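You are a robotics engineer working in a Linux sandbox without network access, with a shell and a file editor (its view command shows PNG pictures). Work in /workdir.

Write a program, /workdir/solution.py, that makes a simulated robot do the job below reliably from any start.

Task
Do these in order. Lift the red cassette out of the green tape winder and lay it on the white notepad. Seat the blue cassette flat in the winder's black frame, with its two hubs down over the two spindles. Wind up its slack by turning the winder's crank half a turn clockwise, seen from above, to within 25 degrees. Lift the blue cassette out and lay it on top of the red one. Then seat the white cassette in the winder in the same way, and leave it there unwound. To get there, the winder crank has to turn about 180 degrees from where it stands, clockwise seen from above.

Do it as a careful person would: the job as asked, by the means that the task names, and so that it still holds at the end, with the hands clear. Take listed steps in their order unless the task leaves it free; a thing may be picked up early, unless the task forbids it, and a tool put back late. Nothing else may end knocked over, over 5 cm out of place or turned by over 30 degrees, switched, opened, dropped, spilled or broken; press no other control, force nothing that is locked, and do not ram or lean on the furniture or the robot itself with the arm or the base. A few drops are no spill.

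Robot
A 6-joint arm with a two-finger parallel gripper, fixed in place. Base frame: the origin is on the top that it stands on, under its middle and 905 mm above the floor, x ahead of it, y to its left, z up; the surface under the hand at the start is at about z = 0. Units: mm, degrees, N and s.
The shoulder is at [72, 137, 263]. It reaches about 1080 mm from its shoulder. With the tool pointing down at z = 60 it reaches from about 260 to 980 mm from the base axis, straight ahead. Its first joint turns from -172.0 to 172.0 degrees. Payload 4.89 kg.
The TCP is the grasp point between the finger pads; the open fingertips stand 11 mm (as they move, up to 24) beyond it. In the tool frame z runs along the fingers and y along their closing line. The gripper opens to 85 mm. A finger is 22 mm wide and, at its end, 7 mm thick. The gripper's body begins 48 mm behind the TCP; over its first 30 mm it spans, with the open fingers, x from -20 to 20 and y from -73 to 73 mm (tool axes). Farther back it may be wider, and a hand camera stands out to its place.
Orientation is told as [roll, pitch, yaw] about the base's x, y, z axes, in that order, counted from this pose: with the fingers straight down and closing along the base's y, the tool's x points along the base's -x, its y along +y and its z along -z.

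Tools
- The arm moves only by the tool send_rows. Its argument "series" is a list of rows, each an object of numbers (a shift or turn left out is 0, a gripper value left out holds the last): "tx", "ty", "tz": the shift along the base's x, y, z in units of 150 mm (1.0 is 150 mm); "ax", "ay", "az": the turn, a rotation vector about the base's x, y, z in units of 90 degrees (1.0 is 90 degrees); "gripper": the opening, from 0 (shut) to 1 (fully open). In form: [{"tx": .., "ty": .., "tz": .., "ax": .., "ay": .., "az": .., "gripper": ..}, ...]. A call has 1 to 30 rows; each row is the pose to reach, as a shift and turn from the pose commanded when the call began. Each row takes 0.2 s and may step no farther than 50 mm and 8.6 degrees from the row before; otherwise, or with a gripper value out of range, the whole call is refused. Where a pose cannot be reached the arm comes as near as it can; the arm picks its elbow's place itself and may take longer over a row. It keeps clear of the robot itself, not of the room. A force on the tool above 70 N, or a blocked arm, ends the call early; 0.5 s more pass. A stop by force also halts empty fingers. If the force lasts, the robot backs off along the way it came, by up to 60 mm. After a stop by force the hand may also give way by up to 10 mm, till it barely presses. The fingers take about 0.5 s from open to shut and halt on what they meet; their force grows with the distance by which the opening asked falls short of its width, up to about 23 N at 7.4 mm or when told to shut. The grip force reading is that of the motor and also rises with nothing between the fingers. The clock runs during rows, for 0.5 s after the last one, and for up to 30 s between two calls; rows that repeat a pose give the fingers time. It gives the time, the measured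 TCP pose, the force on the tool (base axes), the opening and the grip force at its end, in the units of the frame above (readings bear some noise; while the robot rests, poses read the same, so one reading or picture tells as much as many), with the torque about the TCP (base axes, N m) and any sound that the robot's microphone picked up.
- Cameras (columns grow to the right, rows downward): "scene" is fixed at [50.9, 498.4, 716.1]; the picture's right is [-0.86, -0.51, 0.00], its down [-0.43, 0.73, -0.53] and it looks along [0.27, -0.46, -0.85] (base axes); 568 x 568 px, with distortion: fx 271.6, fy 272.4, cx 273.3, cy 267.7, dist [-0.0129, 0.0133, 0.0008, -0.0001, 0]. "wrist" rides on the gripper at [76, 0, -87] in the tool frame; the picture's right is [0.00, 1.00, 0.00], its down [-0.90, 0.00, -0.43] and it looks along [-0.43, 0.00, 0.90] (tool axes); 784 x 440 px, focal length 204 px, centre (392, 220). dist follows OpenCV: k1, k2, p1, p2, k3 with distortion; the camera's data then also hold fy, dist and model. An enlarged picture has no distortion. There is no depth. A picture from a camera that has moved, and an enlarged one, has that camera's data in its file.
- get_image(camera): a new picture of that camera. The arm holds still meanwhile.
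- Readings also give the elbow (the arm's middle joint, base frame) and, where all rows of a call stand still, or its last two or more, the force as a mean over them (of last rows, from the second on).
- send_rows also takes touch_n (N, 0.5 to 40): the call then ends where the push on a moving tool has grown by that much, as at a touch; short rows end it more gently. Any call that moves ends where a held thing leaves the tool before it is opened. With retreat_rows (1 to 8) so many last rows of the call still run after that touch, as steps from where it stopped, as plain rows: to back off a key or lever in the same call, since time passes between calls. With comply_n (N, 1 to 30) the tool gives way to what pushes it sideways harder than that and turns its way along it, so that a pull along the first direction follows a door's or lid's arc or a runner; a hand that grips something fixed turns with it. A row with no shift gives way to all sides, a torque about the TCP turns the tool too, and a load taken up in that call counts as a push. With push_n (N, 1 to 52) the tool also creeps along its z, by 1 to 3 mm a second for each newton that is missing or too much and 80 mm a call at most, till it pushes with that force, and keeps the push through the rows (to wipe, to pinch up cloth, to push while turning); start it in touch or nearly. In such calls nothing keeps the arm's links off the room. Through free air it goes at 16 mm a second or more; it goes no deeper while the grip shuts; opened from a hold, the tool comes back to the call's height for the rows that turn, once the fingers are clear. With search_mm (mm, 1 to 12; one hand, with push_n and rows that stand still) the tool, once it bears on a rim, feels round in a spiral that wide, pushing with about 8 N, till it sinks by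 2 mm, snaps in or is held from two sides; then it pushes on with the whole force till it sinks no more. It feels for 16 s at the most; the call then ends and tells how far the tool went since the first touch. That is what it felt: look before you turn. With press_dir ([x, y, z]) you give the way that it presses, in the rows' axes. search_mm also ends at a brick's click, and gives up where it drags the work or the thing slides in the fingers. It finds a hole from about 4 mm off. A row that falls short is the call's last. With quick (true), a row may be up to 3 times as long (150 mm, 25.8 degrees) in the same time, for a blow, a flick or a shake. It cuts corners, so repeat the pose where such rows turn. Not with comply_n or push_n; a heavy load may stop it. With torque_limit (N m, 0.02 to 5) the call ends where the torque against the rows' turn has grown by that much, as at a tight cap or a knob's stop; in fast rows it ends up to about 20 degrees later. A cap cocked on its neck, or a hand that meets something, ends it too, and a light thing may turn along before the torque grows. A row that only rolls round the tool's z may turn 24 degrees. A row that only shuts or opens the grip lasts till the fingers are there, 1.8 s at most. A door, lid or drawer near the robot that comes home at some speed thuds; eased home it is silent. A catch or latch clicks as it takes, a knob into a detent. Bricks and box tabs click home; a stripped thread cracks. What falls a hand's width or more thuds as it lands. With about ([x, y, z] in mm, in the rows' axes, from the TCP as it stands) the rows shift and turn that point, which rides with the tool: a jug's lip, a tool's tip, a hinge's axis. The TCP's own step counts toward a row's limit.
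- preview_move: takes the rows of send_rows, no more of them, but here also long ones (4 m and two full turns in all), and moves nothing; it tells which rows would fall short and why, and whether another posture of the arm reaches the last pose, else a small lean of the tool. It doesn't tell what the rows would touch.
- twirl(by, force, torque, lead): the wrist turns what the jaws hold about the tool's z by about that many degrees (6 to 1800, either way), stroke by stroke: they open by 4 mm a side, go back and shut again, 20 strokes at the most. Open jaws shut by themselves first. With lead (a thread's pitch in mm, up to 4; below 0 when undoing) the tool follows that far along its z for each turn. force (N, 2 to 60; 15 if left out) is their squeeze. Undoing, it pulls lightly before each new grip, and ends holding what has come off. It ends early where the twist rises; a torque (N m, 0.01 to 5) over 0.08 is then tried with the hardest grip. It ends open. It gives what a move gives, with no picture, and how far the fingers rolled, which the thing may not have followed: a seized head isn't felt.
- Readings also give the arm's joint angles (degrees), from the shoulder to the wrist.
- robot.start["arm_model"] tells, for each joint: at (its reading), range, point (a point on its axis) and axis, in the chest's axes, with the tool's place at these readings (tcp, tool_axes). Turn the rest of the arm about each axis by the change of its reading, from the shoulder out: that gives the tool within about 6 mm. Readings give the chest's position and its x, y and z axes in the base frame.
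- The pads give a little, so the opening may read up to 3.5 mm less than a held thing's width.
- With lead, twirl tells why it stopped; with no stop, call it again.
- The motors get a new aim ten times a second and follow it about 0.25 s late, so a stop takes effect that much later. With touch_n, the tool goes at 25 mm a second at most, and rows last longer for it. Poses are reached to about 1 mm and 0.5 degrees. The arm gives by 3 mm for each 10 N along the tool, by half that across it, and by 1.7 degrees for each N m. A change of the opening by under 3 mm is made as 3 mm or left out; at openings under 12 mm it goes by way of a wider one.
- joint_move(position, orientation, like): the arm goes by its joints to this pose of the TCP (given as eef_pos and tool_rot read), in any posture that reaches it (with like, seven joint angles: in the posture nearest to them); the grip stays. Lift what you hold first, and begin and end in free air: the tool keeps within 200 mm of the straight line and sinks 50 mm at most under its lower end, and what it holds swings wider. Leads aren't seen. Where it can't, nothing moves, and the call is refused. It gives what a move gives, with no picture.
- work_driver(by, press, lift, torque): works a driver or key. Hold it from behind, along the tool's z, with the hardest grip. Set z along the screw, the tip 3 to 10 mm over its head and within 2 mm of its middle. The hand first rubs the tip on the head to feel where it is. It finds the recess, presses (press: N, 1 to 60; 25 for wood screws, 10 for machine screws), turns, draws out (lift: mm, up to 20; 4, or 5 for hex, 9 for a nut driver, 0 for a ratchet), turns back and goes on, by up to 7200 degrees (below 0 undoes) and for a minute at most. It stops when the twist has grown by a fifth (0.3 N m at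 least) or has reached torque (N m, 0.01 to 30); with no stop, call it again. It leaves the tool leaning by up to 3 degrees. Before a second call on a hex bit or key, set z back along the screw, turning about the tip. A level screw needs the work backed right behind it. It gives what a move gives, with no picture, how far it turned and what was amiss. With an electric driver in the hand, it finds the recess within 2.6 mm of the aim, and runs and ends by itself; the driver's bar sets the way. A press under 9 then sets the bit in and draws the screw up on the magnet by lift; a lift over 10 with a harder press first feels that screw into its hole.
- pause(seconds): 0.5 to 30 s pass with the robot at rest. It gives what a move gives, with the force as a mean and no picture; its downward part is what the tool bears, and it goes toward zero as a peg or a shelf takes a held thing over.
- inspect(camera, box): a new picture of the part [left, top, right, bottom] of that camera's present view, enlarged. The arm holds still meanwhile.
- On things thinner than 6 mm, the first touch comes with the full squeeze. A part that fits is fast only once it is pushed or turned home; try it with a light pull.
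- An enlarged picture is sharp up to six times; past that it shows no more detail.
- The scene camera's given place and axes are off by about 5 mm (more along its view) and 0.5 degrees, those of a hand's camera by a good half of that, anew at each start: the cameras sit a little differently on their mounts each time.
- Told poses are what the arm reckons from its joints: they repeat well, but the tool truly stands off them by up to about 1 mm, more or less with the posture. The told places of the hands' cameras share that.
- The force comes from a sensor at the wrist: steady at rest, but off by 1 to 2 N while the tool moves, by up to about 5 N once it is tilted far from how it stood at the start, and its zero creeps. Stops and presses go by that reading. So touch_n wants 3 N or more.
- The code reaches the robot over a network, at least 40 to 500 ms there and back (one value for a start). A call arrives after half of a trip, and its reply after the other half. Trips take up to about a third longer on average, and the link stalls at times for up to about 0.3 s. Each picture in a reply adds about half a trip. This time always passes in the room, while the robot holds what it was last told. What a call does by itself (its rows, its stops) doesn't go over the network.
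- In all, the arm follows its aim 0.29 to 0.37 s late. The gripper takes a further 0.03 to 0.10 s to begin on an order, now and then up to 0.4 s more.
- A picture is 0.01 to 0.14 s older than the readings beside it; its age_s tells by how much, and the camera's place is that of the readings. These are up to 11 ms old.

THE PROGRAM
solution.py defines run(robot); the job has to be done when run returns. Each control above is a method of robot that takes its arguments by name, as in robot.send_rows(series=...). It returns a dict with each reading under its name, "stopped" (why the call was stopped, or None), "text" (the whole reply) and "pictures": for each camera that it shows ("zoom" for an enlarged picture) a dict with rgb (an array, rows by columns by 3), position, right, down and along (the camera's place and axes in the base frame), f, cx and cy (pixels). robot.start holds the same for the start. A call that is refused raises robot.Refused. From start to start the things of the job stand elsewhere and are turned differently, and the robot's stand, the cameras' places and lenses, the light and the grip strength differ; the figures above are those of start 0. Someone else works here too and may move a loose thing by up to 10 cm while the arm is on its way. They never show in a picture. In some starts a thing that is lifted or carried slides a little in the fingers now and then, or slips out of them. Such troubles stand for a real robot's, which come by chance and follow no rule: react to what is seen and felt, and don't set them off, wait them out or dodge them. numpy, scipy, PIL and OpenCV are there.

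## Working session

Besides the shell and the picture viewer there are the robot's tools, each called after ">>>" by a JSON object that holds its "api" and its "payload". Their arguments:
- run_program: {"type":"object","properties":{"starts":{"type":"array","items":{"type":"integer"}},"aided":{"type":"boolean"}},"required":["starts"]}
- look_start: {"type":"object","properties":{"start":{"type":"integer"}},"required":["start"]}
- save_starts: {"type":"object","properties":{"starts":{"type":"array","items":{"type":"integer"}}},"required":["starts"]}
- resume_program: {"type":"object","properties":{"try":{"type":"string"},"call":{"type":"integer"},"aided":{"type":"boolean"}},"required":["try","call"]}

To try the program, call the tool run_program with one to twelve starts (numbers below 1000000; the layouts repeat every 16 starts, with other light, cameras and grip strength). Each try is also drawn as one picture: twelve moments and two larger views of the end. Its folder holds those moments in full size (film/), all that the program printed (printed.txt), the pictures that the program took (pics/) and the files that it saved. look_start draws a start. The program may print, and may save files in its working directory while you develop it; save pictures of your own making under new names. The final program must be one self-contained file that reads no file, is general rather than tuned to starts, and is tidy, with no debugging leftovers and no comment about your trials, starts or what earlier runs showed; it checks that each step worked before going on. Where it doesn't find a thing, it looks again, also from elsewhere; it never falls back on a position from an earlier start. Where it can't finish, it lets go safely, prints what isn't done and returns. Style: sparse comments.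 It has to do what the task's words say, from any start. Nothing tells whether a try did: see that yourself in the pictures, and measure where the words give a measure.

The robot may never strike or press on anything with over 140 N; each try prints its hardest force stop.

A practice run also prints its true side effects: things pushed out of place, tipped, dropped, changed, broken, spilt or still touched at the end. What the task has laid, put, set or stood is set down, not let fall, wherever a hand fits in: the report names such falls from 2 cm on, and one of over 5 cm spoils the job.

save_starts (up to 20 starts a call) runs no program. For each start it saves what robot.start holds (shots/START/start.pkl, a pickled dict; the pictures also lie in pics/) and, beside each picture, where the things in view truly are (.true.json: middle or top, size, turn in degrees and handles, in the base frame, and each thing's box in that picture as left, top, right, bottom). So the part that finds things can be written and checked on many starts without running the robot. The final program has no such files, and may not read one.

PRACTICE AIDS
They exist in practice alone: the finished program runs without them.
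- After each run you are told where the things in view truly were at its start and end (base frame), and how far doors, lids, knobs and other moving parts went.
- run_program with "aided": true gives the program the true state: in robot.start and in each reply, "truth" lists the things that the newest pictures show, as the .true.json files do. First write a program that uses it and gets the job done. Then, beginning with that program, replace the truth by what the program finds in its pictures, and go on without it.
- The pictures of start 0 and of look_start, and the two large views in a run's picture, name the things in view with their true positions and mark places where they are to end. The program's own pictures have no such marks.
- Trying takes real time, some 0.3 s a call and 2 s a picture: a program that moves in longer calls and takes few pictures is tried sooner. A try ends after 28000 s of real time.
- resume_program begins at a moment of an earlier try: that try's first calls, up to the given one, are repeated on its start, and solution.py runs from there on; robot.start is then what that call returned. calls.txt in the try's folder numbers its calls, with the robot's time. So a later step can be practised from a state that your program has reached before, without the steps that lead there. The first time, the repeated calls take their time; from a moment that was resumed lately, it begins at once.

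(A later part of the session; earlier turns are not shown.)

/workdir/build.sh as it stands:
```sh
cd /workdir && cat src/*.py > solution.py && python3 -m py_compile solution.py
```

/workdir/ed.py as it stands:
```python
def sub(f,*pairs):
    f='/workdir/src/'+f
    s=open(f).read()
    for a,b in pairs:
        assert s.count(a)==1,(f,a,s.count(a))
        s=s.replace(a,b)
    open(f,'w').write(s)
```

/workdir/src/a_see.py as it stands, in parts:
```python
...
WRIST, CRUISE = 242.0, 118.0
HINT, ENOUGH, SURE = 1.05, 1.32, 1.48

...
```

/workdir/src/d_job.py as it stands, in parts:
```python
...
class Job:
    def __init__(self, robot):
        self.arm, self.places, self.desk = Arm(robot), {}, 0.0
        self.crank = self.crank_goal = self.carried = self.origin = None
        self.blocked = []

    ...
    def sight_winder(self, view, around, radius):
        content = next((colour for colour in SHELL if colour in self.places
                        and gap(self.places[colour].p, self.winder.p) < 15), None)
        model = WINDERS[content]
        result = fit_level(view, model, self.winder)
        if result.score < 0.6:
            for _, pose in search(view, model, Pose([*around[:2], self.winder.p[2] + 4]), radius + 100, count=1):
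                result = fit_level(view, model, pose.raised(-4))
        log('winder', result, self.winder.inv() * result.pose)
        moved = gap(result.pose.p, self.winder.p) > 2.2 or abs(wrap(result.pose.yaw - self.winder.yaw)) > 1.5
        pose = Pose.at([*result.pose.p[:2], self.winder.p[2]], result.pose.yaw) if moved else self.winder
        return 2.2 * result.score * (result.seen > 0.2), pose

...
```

```bash
cd /workdir; cat harness.py; echo ------; cat e5.py; echo ------; cat src/z_log.py; echo -----; cat ed.py; echo ----; cat lib.py; echo ----; cat mont.py; ls runs | tail -5; ls runs/019*
```

```text
def dump(job):
    a = job.arm
    P = lambda p: (p.p.round(2).tolist(), p.angles.round(2).tolist())
    return dict(places={k: P(v) for k, v in job.places.items()}, desk=float(job.desk), crank=float(job.crank), goal=float(job.crank_goal),
                mount=a.mount.round(2).tolist(), held=P(a.held) if a.held else None, carried=job.carried, origin=P(job.origin) if job.origin else None)


def restore(robot, d):
    class R:
        def __getattr__(self, k): return getattr(robot, k)
    r = R(); r.start = dict(robot.pause(seconds=0.5)); r.start['pictures'] = robot.get_image(camera='wrist')['pictures']
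    job = Job(r)
    P = lambda v: Pose.at(v[0], *v[1]) if v else None
    job.places = {k: P(v) for k, v in d['places'].items()}
    job.desk, job.crank, job.crank_goal, job.carried, job.origin = d['desk'], d['crank'], d['goal'], d['carried'], P(d['origin'])
    job.arm.mount, job.arm.held = np.array(d['mount']), P(d['held'])
    return job


def truth(robot, job):
    T = robot.get_image(camera='scene').get('truth') or []
    T = T if isinstance(T, list) else T.get('things')
    return [(job.winder.inv()(t['centre']).round().tolist(), round(wrap(t['yaw'] - job.winder.yaw)), t['tilt']) for t in T if t['name'] == 'cassette']


def drops(robot, job, colour, points):
    arm = job.arm
    for x, y, yaw in points:
        def get():
            if not arm.held: job.pick(colour, 'winder')
        job.persist(colour, get, 8)
        hand = job.winder * Pose.at([x, y, 10], yaw) * arm.held.inv()
        if leeway(hand) < 0: hand = job.winder * Pose.at([x, y, 10], yaw + 180) * arm.held.inv()
        job.travel(hand)
        arm.held = None; arm.set_opening(70)
        arm.go(arm.pose.raised(15))
        clock = robot.pause(seconds=0.5)['clock']
        T = [t for t in truth(robot, job) if abs(t[0][0] - x) < 110 and abs(t[0][1] - y) < 110]
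        print('DROP', (x, y, yaw), 'clock', clock, T); log('DROP', str((x, y, yaw)), clock, str(T)); log('STATE', str(dump(job)))
    job.transfer(colour, 'winder')
------


def run(robot):
    job = Job(robot); arm = job.arm
    job.prepare()
    job.transfer('red', 'notepad')
    log('STATE', str(dump(job)))
    try:
        drops(robot, job, 'blue', [(10, -45, 15), (-10, -110, 20), (28, -75, 0), (28, -100, 40), (0, -160, 90), (0, -180, 0), (0, -165, 30), (0, -165, 0), (0, -152, 0)])
    except Stuck as s: print('STUCK', s)
------


def log(*items):
    def text(x):
        if isinstance(x, Fit):
            return 's%.2f v%.2f %s' % (x.score, x.seen, text(x.pose))
        if isinstance(x, Pose):
            return text(x.p) + text(x.angles)
        if isinstance(x, (np.ndarray, list, tuple)):
            return '[' + ' '.join('%.1f' % v for v in np.ravel(x)) + ']'
        return '%.2f' % x if isinstance(x, float) else str(x)
    with open('log.txt', 'a') as f:
        f.write(' '.join(text(x) for x in items) + '\n')
-----
def sub(f,*pairs):
    f='/workdir/src/'+f
    s=open(f).read()
    for a,b in pairs:
        assert s.count(a)==1,(f,a,s.count(a))
        s=s.replace(a,b)
    open(f,'w').write(s)
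----
import glob,pickle,json
exec(''.join(open(f).read() for f in sorted(glob.glob('/workdir/src/*.py'))))
from vis import load,save
S=[0,3,5,6,8,10,12,14,15,20]
def well(s): 
    return Pose.at([520,-200,40],180) if s%16 not in(5,10,13) else Pose.at([(520-200)/2**.5,(-520-200)/2**.5,40],135)
def hand(L): return Pose(L['eef_pos'],Rotation.from_euler('xyz',L['tool_rot'],degrees=True).as_matrix())
def truths(s):
    out={}
    fs=glob.glob(f'/workdir/shots/{s%16}/pics/*.true.json')
    for f in fs:
        T=json.load(open(f)); T=T if isinstance(T,list) else T.get('things')
        for t in T:
            if t['name']=='notepad': out['notepad']=Pose.at(t['centre'][:2]+[16],t['yaw'])
            if t['name']=='cassette' and t['centre'][2]<20: out[tuple(t['centre'])]=Pose.at(t['centre'][:2]+[10],t['yaw'])
    return out
def overlay(v,edges,pose,k=2,crop=True):
    pts,t,n,st=edges.placed(pose,v.eye); tg,ac,vis,fo=trace(v,pts,t,n,st,1)
    uv=v.project(pts); sc=v.scale(pts); e=np.abs(np.sum((uv-tg)*ac,1))/sc
    im=v.rgb.clip(0,255).astype(np.uint8).copy(); im[v.free==0]//=2
    im=cv2.resize(im,None,fx=k,fy=k,interpolation=cv2.INTER_CUBIC)
    for p,a,b,ee,s in zip(uv,vis,fo,e,sc):
        if not a: continue
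        c=(0,255,0) if b and ee<max(.7,.7/s) else (255,255,0) if b else (255,0,255)
        cv2.circle(im,tuple(np.rint((p+.5)*k-.5).astype(int).tolist()),1,c,-1)
    if crop:
        lo=np.maximum((uv.min(0)-15)*k,0).astype(int); hi=((uv.max(0)+15)*k).astype(int); im=im[lo[1]:hi[1],lo[0]:hi[0]]
    return im
def sheet(ims,n,f):
    w=max(i.shape[1] for i in ims);h=max(i.shape[0] for i in ims)
    m=np.zeros((h*((len(ims)+n-1)//n),w*n,3),np.uint8)
    for i,im in enumerate(ims): m[h*(i//n):h*(i//n)+im.shape[0],w*(i%n):w*(i%n)+im.shape[1]]=im
    save(f,m)
B=pickle.load(open('/workdir/bundle.pkl','rb'))
def viewof(s,k):
    L,p=load(f'/workdir/runs/008_start{s}/{k}.pkl'); v=View(p,B[s][:3]); v.cover_fingers(85); return L,v
def picview(png,mount=np.zeros(3),width=None):
    from PIL import Image
    d=json.load(open(png[:-4]+'.json')); d['rgb']=np.array(Image.open(png).convert('RGB'))
    v=View(d,np.array(mount,float))
    if width: v.cover_fingers(width)
    return v
----
import sys
from PIL import Image
out=sys.argv[1]; n=int(sys.argv[2]); ims=[Image.open(f).convert('RGB') for f in sys.argv[3:]]
w=max(i.width for i in ims);h=max(i.height for i in ims)
m=Image.new('RGB',(w*n,h*((len(ims)+n-1)//n)))
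for i,im in enumerate(ims): m.paste(im,(w*(i%n),h*(i//n)))
m.save(out)
015_start7
016_start5
017_start2
018_start3
019_start3
calls.txt
film
film.png
log.txt
pics
printed.txt
solution.py
```

```bash
cd /workdir; python3 - <<'E'
from ed import sub
sub('a_see.py',("HINT, ENOUGH, SURE = 1.05, 1.32, 1.48","HINT, ENOUGH, SURE = 1.1, 1.42, 1.62"))
sub('d_job.py',("return 2.2 * result.score * (result.seen > 0.2), pose","return 2.4 * result.score * (result.seen > 0.2), pose"),
 ("self.crank = self.crank_goal = self.carried = self.origin = None","self.crank = self.crank_goal = self.carried = self.origin = self.view = None"))
E
sh build.sh
```

```text
(no output)
```

>>> {"api": "run_program", "payload": {"starts": [0,3,5,6,7,10], "aided": true}}

```text
start 0: the program ran to its end; ended at 264 s after 123 calls; force stops 0; side effects: none; picture: runs/020_start0/film.png
truly, at the start (base frame, mm): cassette middle [520.0, -200.0, 45.0], turned 180.0 degrees; notepad middle [335.0, 51.0, 8.0], turned -21.0 degrees; cassette middle [555.0, 32.0, 5.0], turned 39.0 degrees; winder tape well top [520.0, -200.0, 40.0], turned 180.0 degrees; winder crank middle [515.0, -110.0, 47.0], turned to 0.0 degrees (shut 0.0, open 360.0); cassette middle [748.0, 73.0, 5.0], turned 109.0 degrees; tape winder middle [520.0, -150.0, 24.0], turned 180.0 degrees
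truly, at the end (base frame, mm): cassette middle [335.0, 52.0, 21.0], turned 159.0 degrees; notepad middle [335.0, 51.0, 8.0], turned -21.0 degrees; cassette middle [335.0, 51.0, 30.0], turned 159.0 degrees; winder tape well top [520.0, -200.0, 40.0], turned -180.0 degrees; winder crank middle [524.0, -110.0, 47.0], turned to 179.5 degrees (shut 0.0, open 360.0); cassette middle [520.0, -200.0, 45.0], turned 180.0 degrees; tape winder middle [520.0, -150.0, 24.0], turned -180.0 degrees; mixer mute switch middle [535.0, -391.0, 146.0], turned to -0.0 degrees (shut 0.0, open 48.0); mixer phones knob middle [538.0, -430.0, 182.0], turned to 67.5 degrees (shut 0.0, open 270.0); mixer echo knob middle [502.0, -430.0, 182.0], turned to 0.0 degrees (shut 0.0, open 270.0); mixer power switch middle [385.0, -380.0, 134.0], turned to -0.0 degrees (shut 0.0, open 48.0); mixer bass knob middle [574.0, -430.0, 182.0], turned to 135.0 degrees (shut 0.0, open 270.0); mixer treble knob middle [466.0, -430.0, 182.0], turned to 135.0 degrees (shut 0.0, open 270.0); furry microphone cover middle [580.0, -349.0, 21.0]; mixer looper knob middle [610.0, -430.0, 182.0], turned to 0.0 degrees (shut 0.0, open 270.0); mixer master knob middle [395.0, -427.0, 179.0], turned to 0.0 degrees (shut 0.0, open 270.0)
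truly, parts that move: winder crank turns from 0 (shut) to 360 (open) degrees: 0 at the start, -2 to 179.5 on the way, 179.5 at the end; mixer mute switch turns from 0 (shut) to 48 (open) degrees: -0 at the start, -0 to -0 on the way, -0 at the end; mixer echo knob turns from 0 (shut) to 270 (open) degrees: 0 at the start, 0 to 0 on the way, 0 at the end; mixer phones knob turns from 0 (shut) to 270 (open) degrees: 67.5 at the start, 67.5 to 67.5 on the way, 67.5 at the end; mixer treble knob turns from 0 (shut) to 270 (open) degrees: 135 at the start, 135 to 135 on the way, 135 at the end; mixer bass knob turns from 0 (shut) to 270 (open) degrees: 135 at the start, 135 to 135 on the way, 135 at the end; mixer looper knob turns from 0 (shut) to 270 (open) degrees: 0 at the start, 0 to 0 on the way, 0 at the end; mixer master knob turns from 0 (shut) to 270 (open) degrees: 0 at the start, 0 to 0 on the way, 0 at the end
All steps are done.

start 3: the program ran to its end; ended at 283 s after 149 calls; force stops 1, the hardest at 70 N; side effects: none; picture: runs/020_start3/film.png
truly, at the start (base frame, mm): cassette middle [520.0, -200.0, 45.0], turned 180.0 degrees; notepad middle [287.0, -15.0, 8.0], turned -27.0 degrees; cassette middle [663.0, 91.0, 5.0], turned 128.0 degrees; winder tape well top [520.0, -200.0, 40.0], turned 180.0 degrees; winder crank middle [515.0, -110.0, 47.0], turned to 0.0 degrees (shut 0.0, open 360.0); cassette middle [802.0, 96.0, 5.0], turned -56.0 degrees; mixer master knob middle [395.0, -427.0, 179.0], turned to 0.0 degrees (shut 0.0, open 270.0); mixer power switch middle [385.0, -380.0, 134.0], turned to -0.0 degrees (shut 0.0, open 48.0); mixer treble knob middle [466.0, -430.0, 182.0], turned to 135.0 degrees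 (shut 0.0, open 270.0); mixer echo knob middle [502.0, -430.0, 182.0], turned to 0.0 degrees (shut 0.0, open 270.0); monitor screen middle [190.0, -464.0, 436.0], turned to -0.0 degrees (shut 0.0, open 15.0); mixer mute switch middle [535.0, -391.0, 146.0], turned to -0.0 degrees (shut 0.0, open 48.0); wooden block middle [400.0, -470.0, 34.0], turned 180.0 degrees; card reader middle [180.0, -380.0, 20.0], turned -180.0 degrees; card reader copy button middle [140.0, -362.0, 31.0], slid to -0.0 (shut 0.0, open 4.0); computer keyboard middle [215.0, -200.0, 13.0], turned 180.0 degrees
truly, at the end (base frame, mm): cassette middle [286.0, -14.0, 21.0], turned 153.0 degrees; notepad middle [287.0, -15.0, 8.0], turned -27.0 degrees; cassette middle [286.0, -13.0, 30.0], turned 153.0 degrees; winder tape well top [520.0, -200.0, 40.0], turned 180.0 degrees; winder crank middle [525.0, -110.0, 47.0], turned to 178.7 degrees (shut 0.0, open 360.0); cassette middle [520.0, -200.0, 45.0], turned 180.0 degrees; tape winder middle [520.0, -150.0, 24.0], turned 180.0 degrees; mixer mute switch middle [535.0, -391.0, 146.0], turned to -0.0 degrees (shut 0.0, open 48.0); mixer echo knob middle [502.0, -430.0, 182.0], turned to 0.0 degrees (shut 0.0, open 270.0); mixer phones knob middle [538.0, -430.0, 182.0], turned to 67.5 degrees (shut 0.0, open 270.0); mixer power switch middle [385.0, -380.0, 134.0], turned to -0.0 degrees (shut 0.0, open 48.0); mixer treble knob middle [466.0, -430.0, 182.0], turned to 135.0 degrees (shut 0.0, open 270.0); mixer bass knob middle [574.0, -430.0, 182.0], turned to 135.0 degrees (shut 0.0, open 270.0); furry microphone cover middle [580.0, -349.0, 21.0]; mixer looper knob middle [610.0, -430.0, 182.0], turned to 0.0 degrees (shut 0.0, open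 270.0); mixer master knob middle [395.0, -427.0, 179.0], turned to 0.0 degrees (shut 0.0, open 270.0)
truly, parts that move: winder crank turns from 0 (shut) to 360 (open) degrees: 0 at the start, -0.4 to 178.7 on the way, 178.7 at the end; mixer master knob turns from 0 (shut) to 270 (open) degrees: 0 at the start, 0 to 0 on the way, 0 at the end; mixer power switch turns from 0 (shut) to 48 (open) degrees: -0 at the start, -0 to -0 on the way, -0 at the end; mixer treble knob turns from 0 (shut) to 270 (open) degrees: 135 at the start, 135 to 135 on the way, 135 at the end; mixer echo knob turns from 0 (shut) to 270 (open) degrees: 0 at the start, 0 to 0 on the way, 0 at the end; monitor screen turns from 0 (shut) to 15 (open) degrees: -0 at the start, -0 to -0 on the way, -0 at the end; mixer mute switch turns from 0 (shut) to 48 (open) degrees: -0 at the start, -0 to -0 on the way, -0 at the end; card reader copy button slides from 0 (shut) to 4 (open) mm: -0 at the start, -0 to -0 on the way, -0 at the end
red cassette: it slipped out of the fingers
blue cassette: it could not be made out in the fingers
All steps are done.

start 5: the program ran to its end; ended at 235 s after 129 calls; force stops 0; side effects: none; picture: runs/020_start5/film.png
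truly, at the start (base frame, mm): cassette middle [226.0, -509.0, 45.0], turned 135.0 degrees; notepad middle [308.0, -180.0, 8.0], turned 167.0 degrees; cassette middle [455.0, -315.0, 5.0], turned -22.0 degrees; winder tape well top [226.0, -509.0, 40.0], turned 135.0 degrees; winder crank middle [287.0, -442.0, 47.0], turned to 0.0 degrees (shut 0.0, open 360.0); cassette middle [543.0, -417.0, 5.0], turned 67.0 degrees; tape winder middle [262.0, -474.0, 24.0], turned 135.0 degrees; mixer power switch middle [3.0, -541.0, 134.0], turned to -0.0 degrees (shut 0.0, open 48.0); mixer mute switch middle [102.0, -654.0, 146.0], turned to -0.0 degrees (shut 0.0, open 48.0); mixer treble knob middle [26.0, -633.0, 182.0], turned to 135.0 degrees (shut 0.0, open 270.0); mixer echo knob middle [51.0, -659.0, 182.0], turned to 0.0 degrees (shut 0.0, open 270.0); mixer master knob middle [-23.0, -581.0, 179.0], turned to 0.0 degrees (shut 0.0, open 270.0); computer keyboard middle [11.0, -293.0, 13.0], turned 135.0 degrees; mixer phones knob middle [77.0, -684.0, 182.0], turned to 67.5 degrees (shut 0.0, open 270.0); mixer bass knob middle [102.0, -710.0, 182.0], turned to 135.0 degrees (shut 0.0, open 270.0); furry microphone cover middle [163.0, -657.0, 21.0]
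truly, at the end (base frame, mm): cassette middle [307.0, -180.0, 21.0], turned 167.0 degrees; notepad middle [308.0, -180.0, 8.0], turned 167.0 degrees; cassette middle [307.0, -179.0, 30.0], turned 167.0 degrees; winder tape well top [226.0, -509.0, 40.0], turned 134.0 degrees; winder crank middle [294.0, -450.0, 47.0], turned to 177.3 degrees (shut 0.0, open 360.0); cassette middle [226.0, -509.0, 45.0], turned 135.0 degrees; tape winder middle [262.0, -475.0, 24.0], turned 134.0 degrees; mixer mute switch middle [102.0, -654.0, 146.0], turned to -0.0 degrees (shut 0.0, open 48.0); mixer echo knob middle [51.0, -659.0, 182.0], turned to 0.0 degrees (shut 0.0, open 270.0); mixer phones knob middle [77.0, -684.0, 182.0], turned to 67.5 degrees (shut 0.0, open 270.0); mixer power switch middle [3.0, -541.0, 134.0], turned to -0.0 degrees (shut 0.0, open 48.0); mixer treble knob middle [26.0, -633.0, 182.0], turned to 135.0 degrees (shut 0.0, open 270.0); mixer bass knob middle [102.0, -710.0, 182.0], turned to 135.0 degrees (shut 0.0, open 270.0); furry microphone cover middle [163.0, -657.0, 21.0]; mixer looper knob middle [128.0, -735.0, 182.0], turned to 0.0 degrees (shut 0.0, open 270.0); mixer master knob middle [-23.0, -581.0, 179.0], turned to 0.0 degrees (shut 0.0, open 270.0)
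truly, parts that move: winder crank turns from 0 (shut) to 360 (open) degrees: 0 at the start, -1.4 to 177.3 on the way, 177.3 at the end; mixer power switch turns from 0 (shut) to 48 (open) degrees: -0 at the start, -0 to -0 on the way, -0 at the end; mixer mute switch turns from 0 (shut) to 48 (open) degrees: -0 at the start, -0 to -0 on the way, -0 at the end; mixer treble knob turns from 0 (shut) to 270 (open) degrees: 135 at the start, 135 to 135 on the way, 135 at the end; mixer echo knob turns from 0 (shut) to 270 (open) degrees: 0 at the start, 0 to 0 on the way, 0 at the end; mixer master knob turns from 0 (shut) to 270 (open) degrees: 0 at the start, 0 to 0 on the way, 0 at the end; mixer phones knob turns from 0 (shut) to 270 (open) degrees: 67.5 at the start, 67.5 to 67.5 on the way, 67.5 at the end; mixer bass knob turns from 0 (shut) to 270 (open) degrees: 135 at the start, 135 to 135 on the way, 135 at the end
blue cassette: something was in the way
All steps are done.

start 6: the program ran to its end; ended at 228 s after 121 calls; force stops 0; side effects: none; picture: runs/020_start6/film.png
truly, at the start (base frame, mm): cassette middle [520.0, -200.0, 45.0], turned 180.0 degrees; notepad middle [208.0, 9.0, 8.0], turned -18.0 degrees; cassette middle [479.0, 27.0, 5.0], turned 117.0 degrees; winder tape well top [520.0, -200.0, 40.0], turned 180.0 degrees; winder crank middle [515.0, -110.0, 47.0], turned to 0.0 degrees (shut 0.0, open 360.0); cassette middle [720.0, 34.0, 5.0], turned -74.0 degrees; tape winder middle [520.0, -150.0, 24.0], turned 180.0 degrees; mixer power switch middle [385.0, -380.0, 134.0], turned to -0.0 degrees (shut 0.0, open 48.0); mixer mute switch middle [535.0, -391.0, 146.0], turned to -0.0 degrees (shut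 0.0, open 48.0); mixer treble knob middle [466.0, -430.0, 182.0], turned to 135.0 degrees (shut 0.0, open 270.0); mixer echo knob middle [502.0, -430.0, 182.0], turned to 0.0 degrees (shut 0.0, open 270.0); mixer master knob middle [395.0, -427.0, 179.0], turned to 0.0 degrees (shut 0.0, open 270.0); mixer phones knob middle [538.0, -430.0, 182.0], turned to 67.5 degrees (shut 0.0, open 270.0); mixer bass knob middle [574.0, -430.0, 182.0], turned to 135.0 degrees (shut 0.0, open 270.0); mixer looper knob middle [610.0, -430.0, 182.0], turned to 0.0 degrees (shut 0.0, open 270.0); computer keyboard middle [215.0, -200.0, 13.0], turned 180.0 degrees
truly, at the end (base frame, mm): cassette middle [208.0, 9.0, 21.0], turned 172.0 degrees; notepad middle [208.0, 9.0, 8.0], turned -18.0 degrees; cassette middle [209.0, 8.0, 30.0], turned 171.0 degrees; winder tape well top [520.0, -200.0, 40.0], turned -180.0 degrees; winder crank middle [524.0, -110.0, 47.0], turned to 179.5 degrees (shut 0.0, open 360.0); cassette middle [521.0, -200.0, 45.0], turned -180.0 degrees; tape winder middle [520.0, -150.0, 24.0], turned -180.0 degrees; mixer mute switch middle [535.0, -391.0, 146.0], turned to -0.0 degrees (shut 0.0, open 48.0); mixer phones knob middle [538.0, -430.0, 182.0], turned to 67.5 degrees (shut 0.0, open 270.0); mixer echo knob middle [502.0, -430.0, 182.0], turned to 0.0 degrees (shut 0.0, open 270.0); mixer power switch middle [385.0, -380.0, 134.0], turned to -0.0 degrees (shut 0.0, open 48.0); mixer bass knob middle [574.0, -430.0, 182.0], turned to 135.0 degrees (shut 0.0, open 270.0); mixer treble knob middle [466.0, -430.0, 182.0], turned to 135.0 degrees (shut 0.0, open 270.0); furry microphone cover middle [580.0, -349.0, 21.0]; mixer looper knob middle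 [610.0, -430.0, 182.0], turned to 0.0 degrees (shut 0.0, open 270.0); mixer master knob middle [395.0, -427.0, 179.0], turned to 0.0 degrees (shut 0.0, open 270.0)
truly, parts that move: winder crank turns from 0 (shut) to 360 (open) degrees: 0 at the start, -0.5 to 179.5 on the way, 179.5 at the end; mixer power switch turns from 0 (shut) to 48 (open) degrees: -0 at the start, -0 to -0 on the way, -0 at the end; mixer mute switch turns from 0 (shut) to 48 (open) degrees: -0 at the start, -0 to -0 on the way, -0 at the end; mixer treble knob turns from 0 (shut) to 270 (open) degrees: 135 at the start, 135 to 135 on the way, 135 at the end; mixer echo knob turns from 0 (shut) to 270 (open) degrees: 0 at the start, 0 to 0 on the way, 0 at the end; mixer master knob turns from 0 (shut) to 270 (open) degrees: 0 at the start, 0 to 0 on the way, 0 at the end; mixer phones knob turns from 0 (shut) to 270 (open) degrees: 67.5 at the start, 67.5 to 67.5 on the way, 67.5 at the end; mixer bass knob turns from 0 (shut) to 270 (open) degrees: 135 at the start, 135 to 135 on the way, 135 at the end
All steps are done.

start 7: the program ran to its end; ended at 282 s after 167 calls; force stops 0; side effects: none; picture: runs/020_start7/film.png
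truly, at the start (base frame, mm): cassette middle [520.0, -200.0, 45.0], turned 180.0 degrees; notepad middle [313.0, 83.0, 8.0], turned -79.0 degrees; cassette middle [595.0, 44.0, 5.0], turned -69.0 degrees; winder tape well top [520.0, -200.0, 40.0], turned 180.0 degrees; winder crank middle [515.0, -110.0, 47.0], turned to 0.0 degrees (shut 0.0, open 360.0); cassette middle [742.0, 45.0, 5.0], turned -169.0 degrees; mixer master knob middle [395.0, -427.0, 179.0], turned to 0.0 degrees (shut 0.0, open 270.0); mixer power switch middle [385.0, -380.0, 134.0], turned to -0.0 degrees (shut 0.0, open 48.0); mixer treble knob middle [466.0, -430.0, 182.0], turned to 135.0 degrees (shut 0.0, open 270.0); mixer echo knob middle [502.0, -430.0, 182.0], turned to 0.0 degrees (shut 0.0, open 270.0); monitor screen middle [190.0, -464.0, 436.0], turned to -0.0 degrees (shut 0.0, open 15.0); tape winder middle [520.0, -150.0, 24.0], turned 180.0 degrees; computer keyboard middle [215.0, -200.0, 13.0], turned 180.0 degrees; wooden block middle [400.0, -470.0, 34.0], turned 180.0 degrees; desk mixer middle [585.0, -470.0, 130.0], turned -180.0 degrees; furry microphone cover middle [580.0, -349.0, 21.0]
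truly, at the end (base frame, mm): cassette middle [313.0, 83.0, 21.0], turned -89.0 degrees; notepad middle [313.0, 83.0, 8.0], turned -79.0 degrees; cassette middle [314.0, 82.0, 30.0], turned -89.0 degrees; winder tape well top [520.0, -200.0, 40.0], turned -180.0 degrees; winder crank middle [525.0, -110.0, 47.0], turned to 178.7 degrees (shut 0.0, open 360.0); cassette middle [520.0, -200.0, 45.0], turned 180.0 degrees; tape winder middle [520.0, -150.0, 24.0], turned -180.0 degrees; mixer mute switch middle [535.0, -391.0, 146.0], turned to -0.0 degrees (shut 0.0, open 48.0); mixer echo knob middle [502.0, -430.0, 182.0], turned to 0.0 degrees (shut 0.0, open 270.0); mixer phones knob middle [538.0, -430.0, 182.0], turned to 67.5 degrees (shut 0.0, open 270.0); mixer power switch middle [385.0, -380.0, 134.0], turned to -0.0 degrees (shut 0.0, open 48.0); mixer treble knob middle [466.0, -430.0, 182.0], turned to 135.0 degrees (shut 0.0, open 270.0); mixer bass knob middle [574.0, -430.0, 182.0], turned to 135.0 degrees (shut 0.0, open 270.0); furry microphone cover middle [580.0, -349.0, 21.0]; mixer looper knob middle [610.0, -430.0, 182.0], turned to 0.0 degrees (shut 0.0, open 270.0); mixer master knob middle [395.0, -427.0, 179.0], turned to 0.0 degrees (shut 0.0, open 270.0)
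truly, parts that move: winder crank turns from 0 (shut) to 360 (open) degrees: 0 at the start, -1 to 178.7 on the way, 178.7 at the end; mixer master knob turns from 0 (shut) to 270 (open) degrees: 0 at the start, 0 to 0 on the way, 0 at the end; mixer power switch turns from 0 (shut) to 48 (open) degrees: -0 at the start, -0 to -0 on the way, -0 at the end; mixer treble knob turns from 0 (shut) to 270 (open) degrees: 135 at the start, 135 to 135 on the way, 135 at the end; mixer echo knob turns from 0 (shut) to 270 (open) degrees: 0 at the start, 0 to 0 on the way, 0 at the end; monitor screen turns from 0 (shut) to 15 (open) degrees: -0 at the start, -0 to -0 on the way, -0 at the end; chair seat turns from 0 (shut) to 360 (open) degrees: -0 at the start, -0 to -0 on the way, -0 at the end; mixer mute switch turns from 0 (shut) to 48 (open) degrees: -0 at the start, -0 to -0 on the way, -0 at the end
blue cassette: it slipped out of the fingers
blue cassette: it slipped out of the fingers
white cassette: it slipped out of the fingers
white cassette: it slipped out of the fingers
All steps are done.

start 10: the program ran to its end; ended at 256 s after 122 calls; force stops 0; side effects: none; picture: runs/020_start10/film.png
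truly, at the start (base frame, mm): cassette middle [226.0, -509.0, 45.0], turned 135.0 degrees; notepad middle [216.0, -243.0, 8.0], turned -58.0 degrees; cassette middle [427.0, -280.0, 5.0], turned -108.0 degrees; winder tape well top [226.0, -509.0, 40.0], turned 135.0 degrees; winder crank middle [287.0, -442.0, 47.0], turned to 0.0 degrees (shut 0.0, open 360.0); cassette middle [384.0, -544.0, 5.0], turned 32.0 degrees; tape winder middle [262.0, -474.0, 24.0], turned 135.0 degrees
truly, at the end (base frame, mm): cassette middle [216.0, -243.0, 21.0], turned 122.0 degrees; notepad middle [216.0, -243.0, 8.0], turned -58.0 degrees; cassette middle [217.0, -242.0, 30.0], turned 122.0 degrees; winder tape well top [226.0, -509.0, 40.0], turned 135.0 degrees; winder crank middle [293.0, -448.0, 47.0], turned to 178.5 degrees (shut 0.0, open 360.0); cassette middle [226.0, -508.0, 45.0], turned 135.0 degrees; tape winder middle [262.0, -474.0, 24.0], turned 135.0 degrees; mixer mute switch middle [102.0, -654.0, 146.0], turned to -0.0 degrees (shut 0.0, open 48.0); mixer phones knob middle [77.0, -684.0, 182.0], turned to 67.5 degrees (shut 0.0, open 270.0); mixer echo knob middle [51.0, -659.0, 182.0], turned to 0.0 degrees (shut 0.0, open 270.0); mixer power switch middle [3.0, -541.0, 134.0], turned to -0.0 degrees (shut 0.0, open 48.0); mixer bass knob middle [102.0, -710.0, 182.0], turned to 135.0 degrees (shut 0.0, open 270.0); mixer treble knob middle [26.0, -633.0, 182.0], turned to 135.0 degrees (shut 0.0, open 270.0); furry microphone cover middle [163.0, -657.0, 21.0]; mixer looper knob middle [128.0, -735.0, 182.0], turned to 0.0 degrees (shut 0.0, open 270.0); mixer master knob middle [-23.0, -581.0, 179.0], turned to 0.0 degrees (shut 0.0, open 270.0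)
truly, parts that move: winder crank turns from 0 (shut) to 360 (open) degrees: 0 at the start, -1.8 to 178.5 on the way, 178.5 at the end; mixer mute switch turns from 0 (shut) to 48 (open) degrees: -0 at the start, -0 to -0 on the way, -0 at the end; mixer power switch turns from 0 (shut) to 48 (open) degrees: -0 at the start, -0 to -0 on the way, -0 at the end; mixer phones knob turns from 0 (shut) to 270 (open) degrees: 67.5 at the start, 67.5 to 67.5 on the way, 67.5 at the end; mixer echo knob turns from 0 (shut) to 270 (open) degrees: 0 at the start, 0 to 0 on the way, 0 at the end; mixer bass knob turns from 0 (shut) to 270 (open) degrees: 135 at the start, 135 to 135 on the way, 135 at the end; mixer treble knob turns from 0 (shut) to 270 (open) degrees: 135 at the start, 135 to 135 on the way, 135 at the end; mixer looper knob turns from 0 (shut) to 270 (open) degrees: 0 at the start, 0 to 0 on the way, 0 at the end
All steps are done.
```

```bash
cd /workdir; cat runs/020_start3/log.txt | cut -c1-190
```

```text
rows 12 [517.9 -177.0 170.3][0.0 0.0 0.1] [-0.9 0.2 0.8] 85.10  5.70
sight red 1.62 [521.2 -201.9 50.0][179.7 0.0 0.0]
rows 30 [520.7 -199.6 113.8][-163.6 -0.1 -0.3] [-0.3 0.7 0.7] 85.10  15.70
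rows 8 [521.7 -201.3 107.7][180.0 0.0 0.2] [-0.2 -0.1 0.5] 85.10  18.10
rows 19 [520.9 -202.1 107.9][-90.3 -0.2 0.0] [-0.6 0.4 0.8] 85.10  22.90
rows 19 [520.9 -202.1 108.7][-0.5 0.2 0.0] [-0.5 1.0 0.5] 85.10  27.80
rows 4 [521.4 -202.6 85.9][-0.5 0.2 0.0] [-0.1 0.7 0.5] 33.90  29.70
rows 15 [521.3 -201.2 72.5][-0.5 0.2 0.0] [-3.6 2.2 11.1] 34.40 stopped in row 9: the force on the tool changed by as much as was asked; th 32.20
rows 2 [521.5 -202.1 86.4][0.0 -0.5 -0.1] [-0.1 1.4 -0.5] 33.90  33.40
rows 2 [521.2 -202.1 108.7][-0.4 0.2 -0.1] [-0.9 1.1 -0.2] 84.80  35.10
calibrated [2.5 -1.5 -2.2 519.9 -199.7] 49.76 [0.1 -0.0 -0.1 -0.1 -0.0 0.0 0.1 0.0 0.0 -0.0 0.1 0.1]
rows 6 [565.1 -109.9 139.6][-0.4 0.0 0.0] [-1.7 0.2 0.7] 40.00  37.40
winder s0.84 v1.00 [519.3 -199.3 40.0][179.7 -0.2 -0.1] [0.7 -0.5 0.3][-0.0 -0.2 -0.1]
knob 1.00
sight notepad 0.67 [526.3 3.0 15.8][-0.6 0.0 0.0]
sight blue 1.25 [664.2 90.8 9.8][127.0 0.0 0.0]
sight white 0.75 [612.4 66.1 13.6][108.9 17.6 -20.0]
sight blue 1.69 [663.7 91.0 9.8][127.8 0.0 0.0]
rows 8 [532.7 30.9 230.0][3.3 0.0 0.1] [-0.1 -0.7 0.3] 85.10  51.70
sight notepad 0.75 [655.0 -161.0 15.8][89.3 0.0 0.0]
sight white 1.42 [798.9 94.7 9.8][-54.8 0.0 0.0]
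sight white 1.78 [799.2 95.0 9.8][-55.7 0.0 0.0]
rows 7 [380.9 39.7 229.4][6.2 15.1 0.0] [-1.0 0.3 0.2] 85.10  60.10
sight notepad 1.89 [285.4 -14.2 15.8][153.3 0.0 0.0]
sight notepad 1.87 [285.5 -14.0 15.8][153.3 0.0 0.0]
grip [0.0 0.0 16.4][180.0 20.0 0.0] -34.54
rows 13 [520.2 -199.8 117.9][-0.5 19.9 0.2] [-1.1 -0.2 0.3] 72.30  64.90
sight red 1.63 [520.0 -199.9 49.8][179.6 0.0 0.0]
grip [0.0 0.0 16.4][180.0 20.0 0.0] -34.54
rows 2 [520.2 -199.7 117.9][-0.4 19.9 0.2] [-1.5 -0.1 0.2] 72.30  66.50
rows 12 [519.6 -200.5 66.0][-0.2 20.0 -0.5] [-1.3 -0.4 0.4] 72.30  69.70
open 55.00 62.70 [-1.0 -0.4 4.1]
rows 5 [519.4 -199.2 79.3][-0.4 20.1 0.2] [-1.0 1.1 0.5] 62.70  73.70
held 1 s1.00 v0.92 [519.8 -199.3 61.5][179.2 -0.5 0.7] [6.5 -0.2 -16.5][179.6 19.6 0.7]
rows 23 [413.6 -11.8 83.5][1.1 19.6 0.0] [-0.4 -0.1 0.6] 55.20 stopped in row 21: the held thing left the tool; the commanded pose is now  78.60
SETBACK it slipped out of the fingers
open 64.20 64.30 [-0.9 0.5 0.2]
rows 3 [413.7 -11.8 97.9][1.1 19.7 -0.1] [-1.3 0.0 -0.2] 64.30  81.60
sight red 1.60 [443.1 -10.9 14.0][179.7 -2.8 3.1]
sight red 1.82 [444.5 -11.4 9.8][179.9 0.0 0.0]
grip [20.0 -0.0 15.6][180.0 25.0 0.0] -23.15
rows 4 [423.9 -11.3 118.1][-0.3 24.8 -0.2] [-2.4 -0.1 -0.1] 72.30  84.80
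sight red 1.85 [444.4 -11.3 9.8][179.8 0.0 0.0]
grip [20.0 -0.0 15.6][180.0 25.0 0.0] -23.15
rows 2 [424.9 -10.8 118.1][-0.1 25.1 0.3] [-1.2 -0.2 0.1] 72.30  86.40
rows 20 [424.4 -11.5 24.9][-0.3 24.9 -0.2] [-1.5 -0.3 0.4] 72.30  91.20
open 55.00 63.20 [-1.3 -0.1 1.1]
rows 5 [424.5 -11.6 40.4][-0.1 25.1 0.3] [-1.5 -0.1 -0.2] 63.20  95.20
held 1 s1.00 v0.74 [445.0 -11.6 24.3][-179.9 -0.0 1.8] [25.4 0.0 -5.9][-179.7 25.1 2.2]
rows 6 [410.3 -10.8 81.6][1.2 25.3 0.0] [-0.9 -0.1 -0.6] 63.20  97.40
held 1 s1.00 v0.74 [430.8 -10.6 65.7][-178.4 -0.2 2.0] [25.3 -0.2 -5.6][-179.6 25.1 2.1]
sight notepad 1.85 [286.7 -14.3 15.8][153.2 0.0 0.0]
rows 11 [268.7 -5.1 81.4][-27.5 25.0 -0.6] [-0.8 0.1 -0.6] 63.20  101.10
rows 2 [268.6 -5.1 81.3][-27.3 24.7 -0.1] [-0.6 0.3 0.2] 63.20  102.20
rows 7 [268.3 -4.4 54.9][-27.1 25.2 0.1] [-1.5 0.9 -0.5] 63.20  104.40
held 1 s1.00 v0.74 [286.4 -13.7 39.1][153.1 -0.1 1.7] [25.2 -0.0 -5.6][-179.7 25.1 1.9]
rows 2 [268.8 -5.4 53.0][-26.8 25.5 -0.3] [-1.0 0.0 1.1] 63.20  105.90
rows 9 [268.5 -5.0 38.5][-27.3 24.8 -0.1] [-1.7 -0.5 -0.3] 62.70 stopped in row 9: the force on the tool changed by as much as was asked; th 108.50
held 1 s1.00 v0.72 [286.6 -14.5 25.2][152.5 0.4 1.6] [24.1 -0.1 -3.4][179.7 25.2 1.3]
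resting [-0.0 0.2 -0.5][-0.8 0.4 0.2]
open 72.00 72.00 [-1.1 -0.3 0.5]
rows 9 [268.1 -4.6 96.1][-27.3 24.8 -0.1] [-1.0 -0.1 0.2] 72.00  112.90
sight red 1.89 [286.0 -14.1 25.8][152.5 0.0 0.0]
pad s1.00 v0.82 [286.7 -14.9 15.2][153.2 -0.2 -0.1]
lies red [0.7 0.1 -0.0][-0.7 0.0 0.0]
grip [0.0 0.0 14.9][180.0 15.0 0.0] -44.78
rows 18 [663.9 90.8 117.7][-52.3 15.0 -0.2] [-0.7 0.6 0.2] 72.00  117.80
sight blue 1.91 [662.5 91.3 9.8][127.9 0.0 0.0]
grip [0.0 0.0 14.9][180.0 15.0 0.0] -44.78
rows 2 [663.0 91.1 117.6][-52.3 15.0 -0.2] [-1.1 1.1 0.8] 72.00  119.50
rows 20 [661.8 91.0 25.3][-51.7 14.9 0.4] [-0.6 1.0 1.0] 72.00  124.20
open 55.00 62.70 [-0.4 0.9 1.3]
rows 5 [662.7 91.5 39.8][-52.3 15.0 -0.2] [-0.4 1.0 -0.6] 62.70  128.20
held 1 s1.00 v0.92 [663.2 91.0 24.2][127.4 -0.2 1.2] [4.7 0.1 -14.9][179.6 14.8 0.9]
rows 29 [519.2 -199.8 114.2][0.3 14.8 0.1] [-0.6 0.6 -0.2] 62.70  135.10
held 1 s1.00 v0.91 [519.9 -199.9 98.3][179.9 0.0 0.9] [4.7 -0.2 -15.2][179.6 14.8 0.9]
winder s0.87 v0.37 [520.5 -199.2 39.2][179.6 -0.0 -0.1] [-0.6 -0.5 -0.6][-0.1 -0.0 -0.1]
rows 5 [518.9 -199.0 81.6][0.3 14.8 0.1] [-0.8 0.5 0.5] 62.70  137.40
rows 2 [519.3 -199.9 81.3][-0.3 14.8 0.1] [-0.6 -0.4 0.8] 62.70  138.60
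rows 2 [519.8 -199.6 79.3][0.4 15.0 0.5] [-0.1 0.2 0.1] 62.70  139.80
held 1 s1.00 v0.92 [520.5 -199.6 63.2][179.9 -0.2 0.5] [4.9 -0.2 -15.4][179.6 14.8 0.9]
rows 2 [519.1 -200.0 76.8][0.2 14.8 0.1] [-0.3 0.0 1.3] 62.70  141.20
rows 9 [519.5 -199.7 66.6][-0.3 14.7 0.1] [-0.4 -0.3 2.0] 62.70 stopped in row 8: the force on the tool changed by as much as was asked; th 143.60
held 1 s1.00 v0.91 [520.1 -199.8 50.9][179.4 0.1 1.0] [4.6 -0.1 -15.0][179.7 14.8 1.0]
resting [-0.2 0.1 1.1][-0.3 0.1 -0.0]
open 72.00 72.00 [-0.5 -0.8 1.4]
rows 9 [519.0 -199.2 124.3][-0.3 14.7 0.1] [0.0 -0.3 0.1] 72.00  148.00
sight blue 1.69 [519.7 -199.6 49.8][179.4 0.0 0.0]
lies blue [0.3 -0.1 -0.0][-0.3 0.0 0.0]
rows 5 [565.1 -109.4 140.0][-0.3 0.2 -0.3] [-0.6 0.8 0.3] 40.00  150.20
winder s0.89 v1.00 [519.3 -199.0 40.2][179.7 -0.2 -0.1] [0.6 -0.7 0.4][-0.0 -0.2 -0.1]
knob 1.00
rows 4 [492.5 -110.5 117.8][0.7 -0.3 -0.0] [0.1 0.5 0.8] 40.00  152.00
rows 2 [492.6 -110.5 117.8][0.7 -0.3 -0.0] [0.0 0.7 1.0] 40.00  153.20
rows 9 [492.1 -109.7 81.9][0.7 0.4 0.2] [-0.1 -0.1 0.5] 40.00  155.80
open 0 13.10 [-0.1 -0.1 0.3]
rows 30 [541.5 -91.9 81.8][-140.3 -0.2 -0.5] [-5.7 0.9 0.9] 13.10  164.20
rows 9 [547.8 -108.8 81.7][-179.3 -0.3 0.2] [-4.8 2.6 4.6] 13.10  166.80
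open 40 40.00 [-0.2 0.7 0.9]
rows 5 [549.2 -109.3 116.2][-179.3 0.4 0.4] [0.8 0.3 0.1] 40.00  170.60
rows 4 [475.2 -109.5 139.4][180.0 -0.2 0.1] [-0.5 0.9 0.6] 40.00  172.10
winder s0.92 v1.00 [519.8 -199.6 40.4][179.6 0.3 0.1] [0.1 -0.2 0.6][-0.1 0.3 0.1]
knob 181.00
grip [0.0 0.0 16.4][180.0 20.0 0.0] -34.53
rows 30 [515.5 -191.6 120.0][-17.7 18.2 -0.3] [-1.2 1.2 0.6] 72.00  179.20
rows 8 [520.0 -199.4 117.8][-0.3 19.7 0.0] [-0.9 -0.3 0.6] 72.00  181.60
sight blue 1.68 [519.8 -199.3 49.8][179.4 0.0 0.0]
grip [0.0 0.0 16.4][180.0 20.0 0.0] -34.54
rows 2 [520.1 -199.4 117.7][-0.7 20.4 0.2] [-0.6 0.3 0.3] 72.00  183.20
rows 12 [519.6 -199.4 66.5][-0.8 19.7 0.0] [-1.1 0.3 0.9] 72.00  186.40
open 55.00 62.70 [-0.9 -0.2 2.1]
rows 5 [519.6 -199.4 81.4][-0.9 20.0 -0.3] [-1.5 0.5 0.4] 62.10  189.10
held 1 s1.00 v0.96 [520.0 -199.8 49.6][179.3 -0.2 1.1] [11.3 -0.2 -29.8][-179.9 19.8 0.8]
rows 19 [410.8 -11.3 97.9][1.2 19.7 0.3] [-1.1 0.1 0.6] 62.10  194.00
held 15 s0.00 v0.98 [411.4 -11.3 66.1][-178.8 0.1 -0.3] [11.3 -0.2 -29.8][-179.9 19.8 0.0]
rows 14 [519.8 -199.3 130.5][-0.4 20.1 0.1] [-1.2 0.2 0.3] 62.10  197.90
rows 17 [519.5 -199.2 69.7][-1.0 19.8 -0.3] [-0.8 0.4 0.3] 62.10  202.10
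open 72.00 72.00 [-1.3 0.1 0.5]
rows 9 [519.2 -199.0 126.8][-1.1 19.8 -0.3] [-1.1 0.4 0.5] 72.00  206.30
SETBACK it could not be made out in the fingers
open 81.00 81.30 [-1.2 0.1 0.5]
rows 2 [519.0 -198.9 137.2][-1.0 19.8 -0.3] [-0.8 -0.7 0.4] 81.30  209.00
grip [0.0 0.0 16.4][180.0 20.0 0.0] -34.54
rows 2 [519.7 -199.5 117.8][-0.9 20.0 0.1] [-0.2 0.2 0.1] 72.00  210.20
sight blue 1.67 [519.7 -199.8 49.8][179.2 0.0 0.0]
grip [0.0 0.0 16.4][180.0 20.0 0.0] -34.55
rows 2 [519.7 -199.5 117.9][-0.4 20.0 0.1] [-1.7 0.2 0.3] 72.00  211.90
rows 12 [520.3 -200.3 66.1][-0.9 20.0 0.1] [-0.7 -0.1 0.9] 72.00  215.00
open 55.00 62.70 [-0.1 -0.1 3.9]
rows 5 [518.8 -199.8 80.1][-1.1 20.1 -0.2] [-1.7 -0.5 -0.3] 62.70  219.00
held 1 s1.00 v0.92 [518.5 -200.1 62.5][179.2 -0.6 0.9] [5.8 -0.3 -16.6][-179.8 19.5 0.7]
rows 19 [411.3 -11.4 83.1][1.5 19.9 0.1] [-1.0 -0.3 0.3] 62.70  223.90
held 1 s1.00 v0.92 [410.9 -11.6 65.4][-178.3 -0.4 0.6] [5.6 -0.2 -16.8][-179.8 19.5 0.8]
sight red 1.84 [286.0 -13.5 25.8][152.6 0.0 0.0]
rows 10 [286.7 -12.9 83.3][-27.5 19.1 0.0] [-0.5 1.0 0.1] 62.70  227.40
rows 2 [286.3 -14.0 84.1][-28.1 19.9 -0.2] [-0.4 -0.5 0.4] 62.70  228.60
rows 5 [285.9 -13.5 66.1][-27.5 19.1 0.0] [-0.8 0.6 0.3] 62.70  230.30
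held 1 s1.00 v0.93 [285.6 -13.6 48.4][152.7 0.4 0.6] [5.6 -0.3 -16.8][-179.8 19.5 0.7]
rows 2 [287.0 -13.0 64.9][-27.6 19.8 -0.2] [-1.0 0.5 0.8] 62.70  231.80
rows 9 [287.1 -13.3 52.6][-27.5 19.1 0.0] [-0.9 0.8 1.0] 62.70 stopped in row 9: the force on the tool changed by as much as was asked; th 234.20
held 1 s1.00 v0.92 [286.4 -13.2 35.2][152.7 -0.2 0.6] [5.1 -0.2 -16.6][-179.8 18.9 0.7]
resting [-0.2 -0.5 -0.5][0.1 -0.2 -0.1]
open 72.00 72.00 [-0.6 1.1 0.9]
rows 9 [286.4 -13.3 110.4][-27.5 19.1 0.0] [-0.1 0.4 0.2] 72.00  238.80
sight blue 1.90 [286.2 -13.1 35.8][152.6 0.0 0.0]
pad s1.00 v0.91 [286.5 -14.8 15.4][153.2 -0.0 -0.0]
lies blue [0.0 -0.4 0.0][0.0 0.0 0.0]
grip [0.0 0.0 14.9][180.0 15.0 0.0] -20.60
rows 30 [792.5 94.9 117.7][120.8 15.3 0.3] [-0.4 0.6 0.1] 72.00  246.10
rows 3 [799.5 95.3 117.9][124.3 15.2 -0.3] [0.5 0.6 0.3] 72.00  247.40
sight white 1.81 [802.0 95.8 9.8][-55.8 0.0 0.0]
grip [0.0 0.0 14.9][180.0 15.0 0.0] -19.75
rows 2 [801.6 95.6 117.9][123.9 14.6 0.2] [0.3 0.3 0.9] 72.00  249.10
rows 20 [802.2 95.6 24.9][124.3 15.2 -0.3] [0.2 0.1 0.8] 72.00  253.90
open 55.00 62.70 [0.1 -0.1 1.6]
rows 5 [802.1 96.5 38.7][124.4 15.1 0.2] [0.2 0.8 0.3] 62.70  257.80
held 1 s1.00 v0.92 [801.6 97.3 22.7][-55.8 -0.3 -0.3] [5.0 -0.1 -15.2][179.9 14.8 -0.1]
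rows 30 [478.5 -22.2 82.0][-0.3 14.7 0.0] [-0.5 0.5 0.1] 62.70  264.90
rows 13 [519.4 -199.6 115.2][-0.2 14.7 0.0] [-1.3 0.0 0.2] 62.70  268.20
held 1 s0.95 v0.92 [520.7 -199.9 99.1][179.6 0.3 0.1] [5.4 -0.3 -15.2][179.7 15.0 0.1]
winder s0.84 v0.38 [520.5 -199.5 39.6][179.5 -0.0 -0.1] [-0.5 -0.3 -0.1][-0.2 -0.0 -0.1]
rows 5 [518.6 -198.7 81.8][0.3 14.8 0.1] [-1.0 0.1 1.1] 62.70  270.50
rows 2 [518.4 -200.1 81.7][-0.3 15.3 -0.2] [-1.1 0.3 0.0] 62.70  271.70
rows 2 [519.0 -198.9 78.3][-0.1 15.1 0.5] [-1.1 0.3 0.4] 62.70  272.90
held 1 s0.95 v0.92 [520.1 -198.9 62.3][179.5 -0.2 -0.6] [5.2 -0.2 -15.1][179.7 14.9 -0.2]
rows 2 [518.5 -199.9 77.0][0.3 14.8 0.1] [-1.2 0.0 0.5] 62.70  274.30
rows 9 [519.2 -199.8 66.7][-0.3 14.8 0.1] [-1.3 0.2 1.1] 62.70 stopped in row 9: the force on the tool changed by as much as was asked; th 276.70
held 1 s0.96 v0.92 [520.8 -200.1 50.8][179.5 0.1 -0.0] [5.6 -0.3 -15.0][179.8 14.9 0.0]
resting [-0.9 0.4 1.0][-0.2 0.1 -0.0]
open 72.00 72.00 [-1.1 0.1 1.1]
rows 9 [519.1 -200.1 124.4][-0.3 14.8 0.1] [-0.7 0.1 0.7] 72.00  281.10
sight white 1.75 [520.4 -199.8 49.8][179.5 0.0 0.0]
lies white [-0.5 0.1 -0.0][-0.2 0.0 0.0]
rows 4 [518.9 -200.0 200.3][-0.2 14.8 0.1] [-0.2 -0.1 0.1] 72.00  283.10
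```

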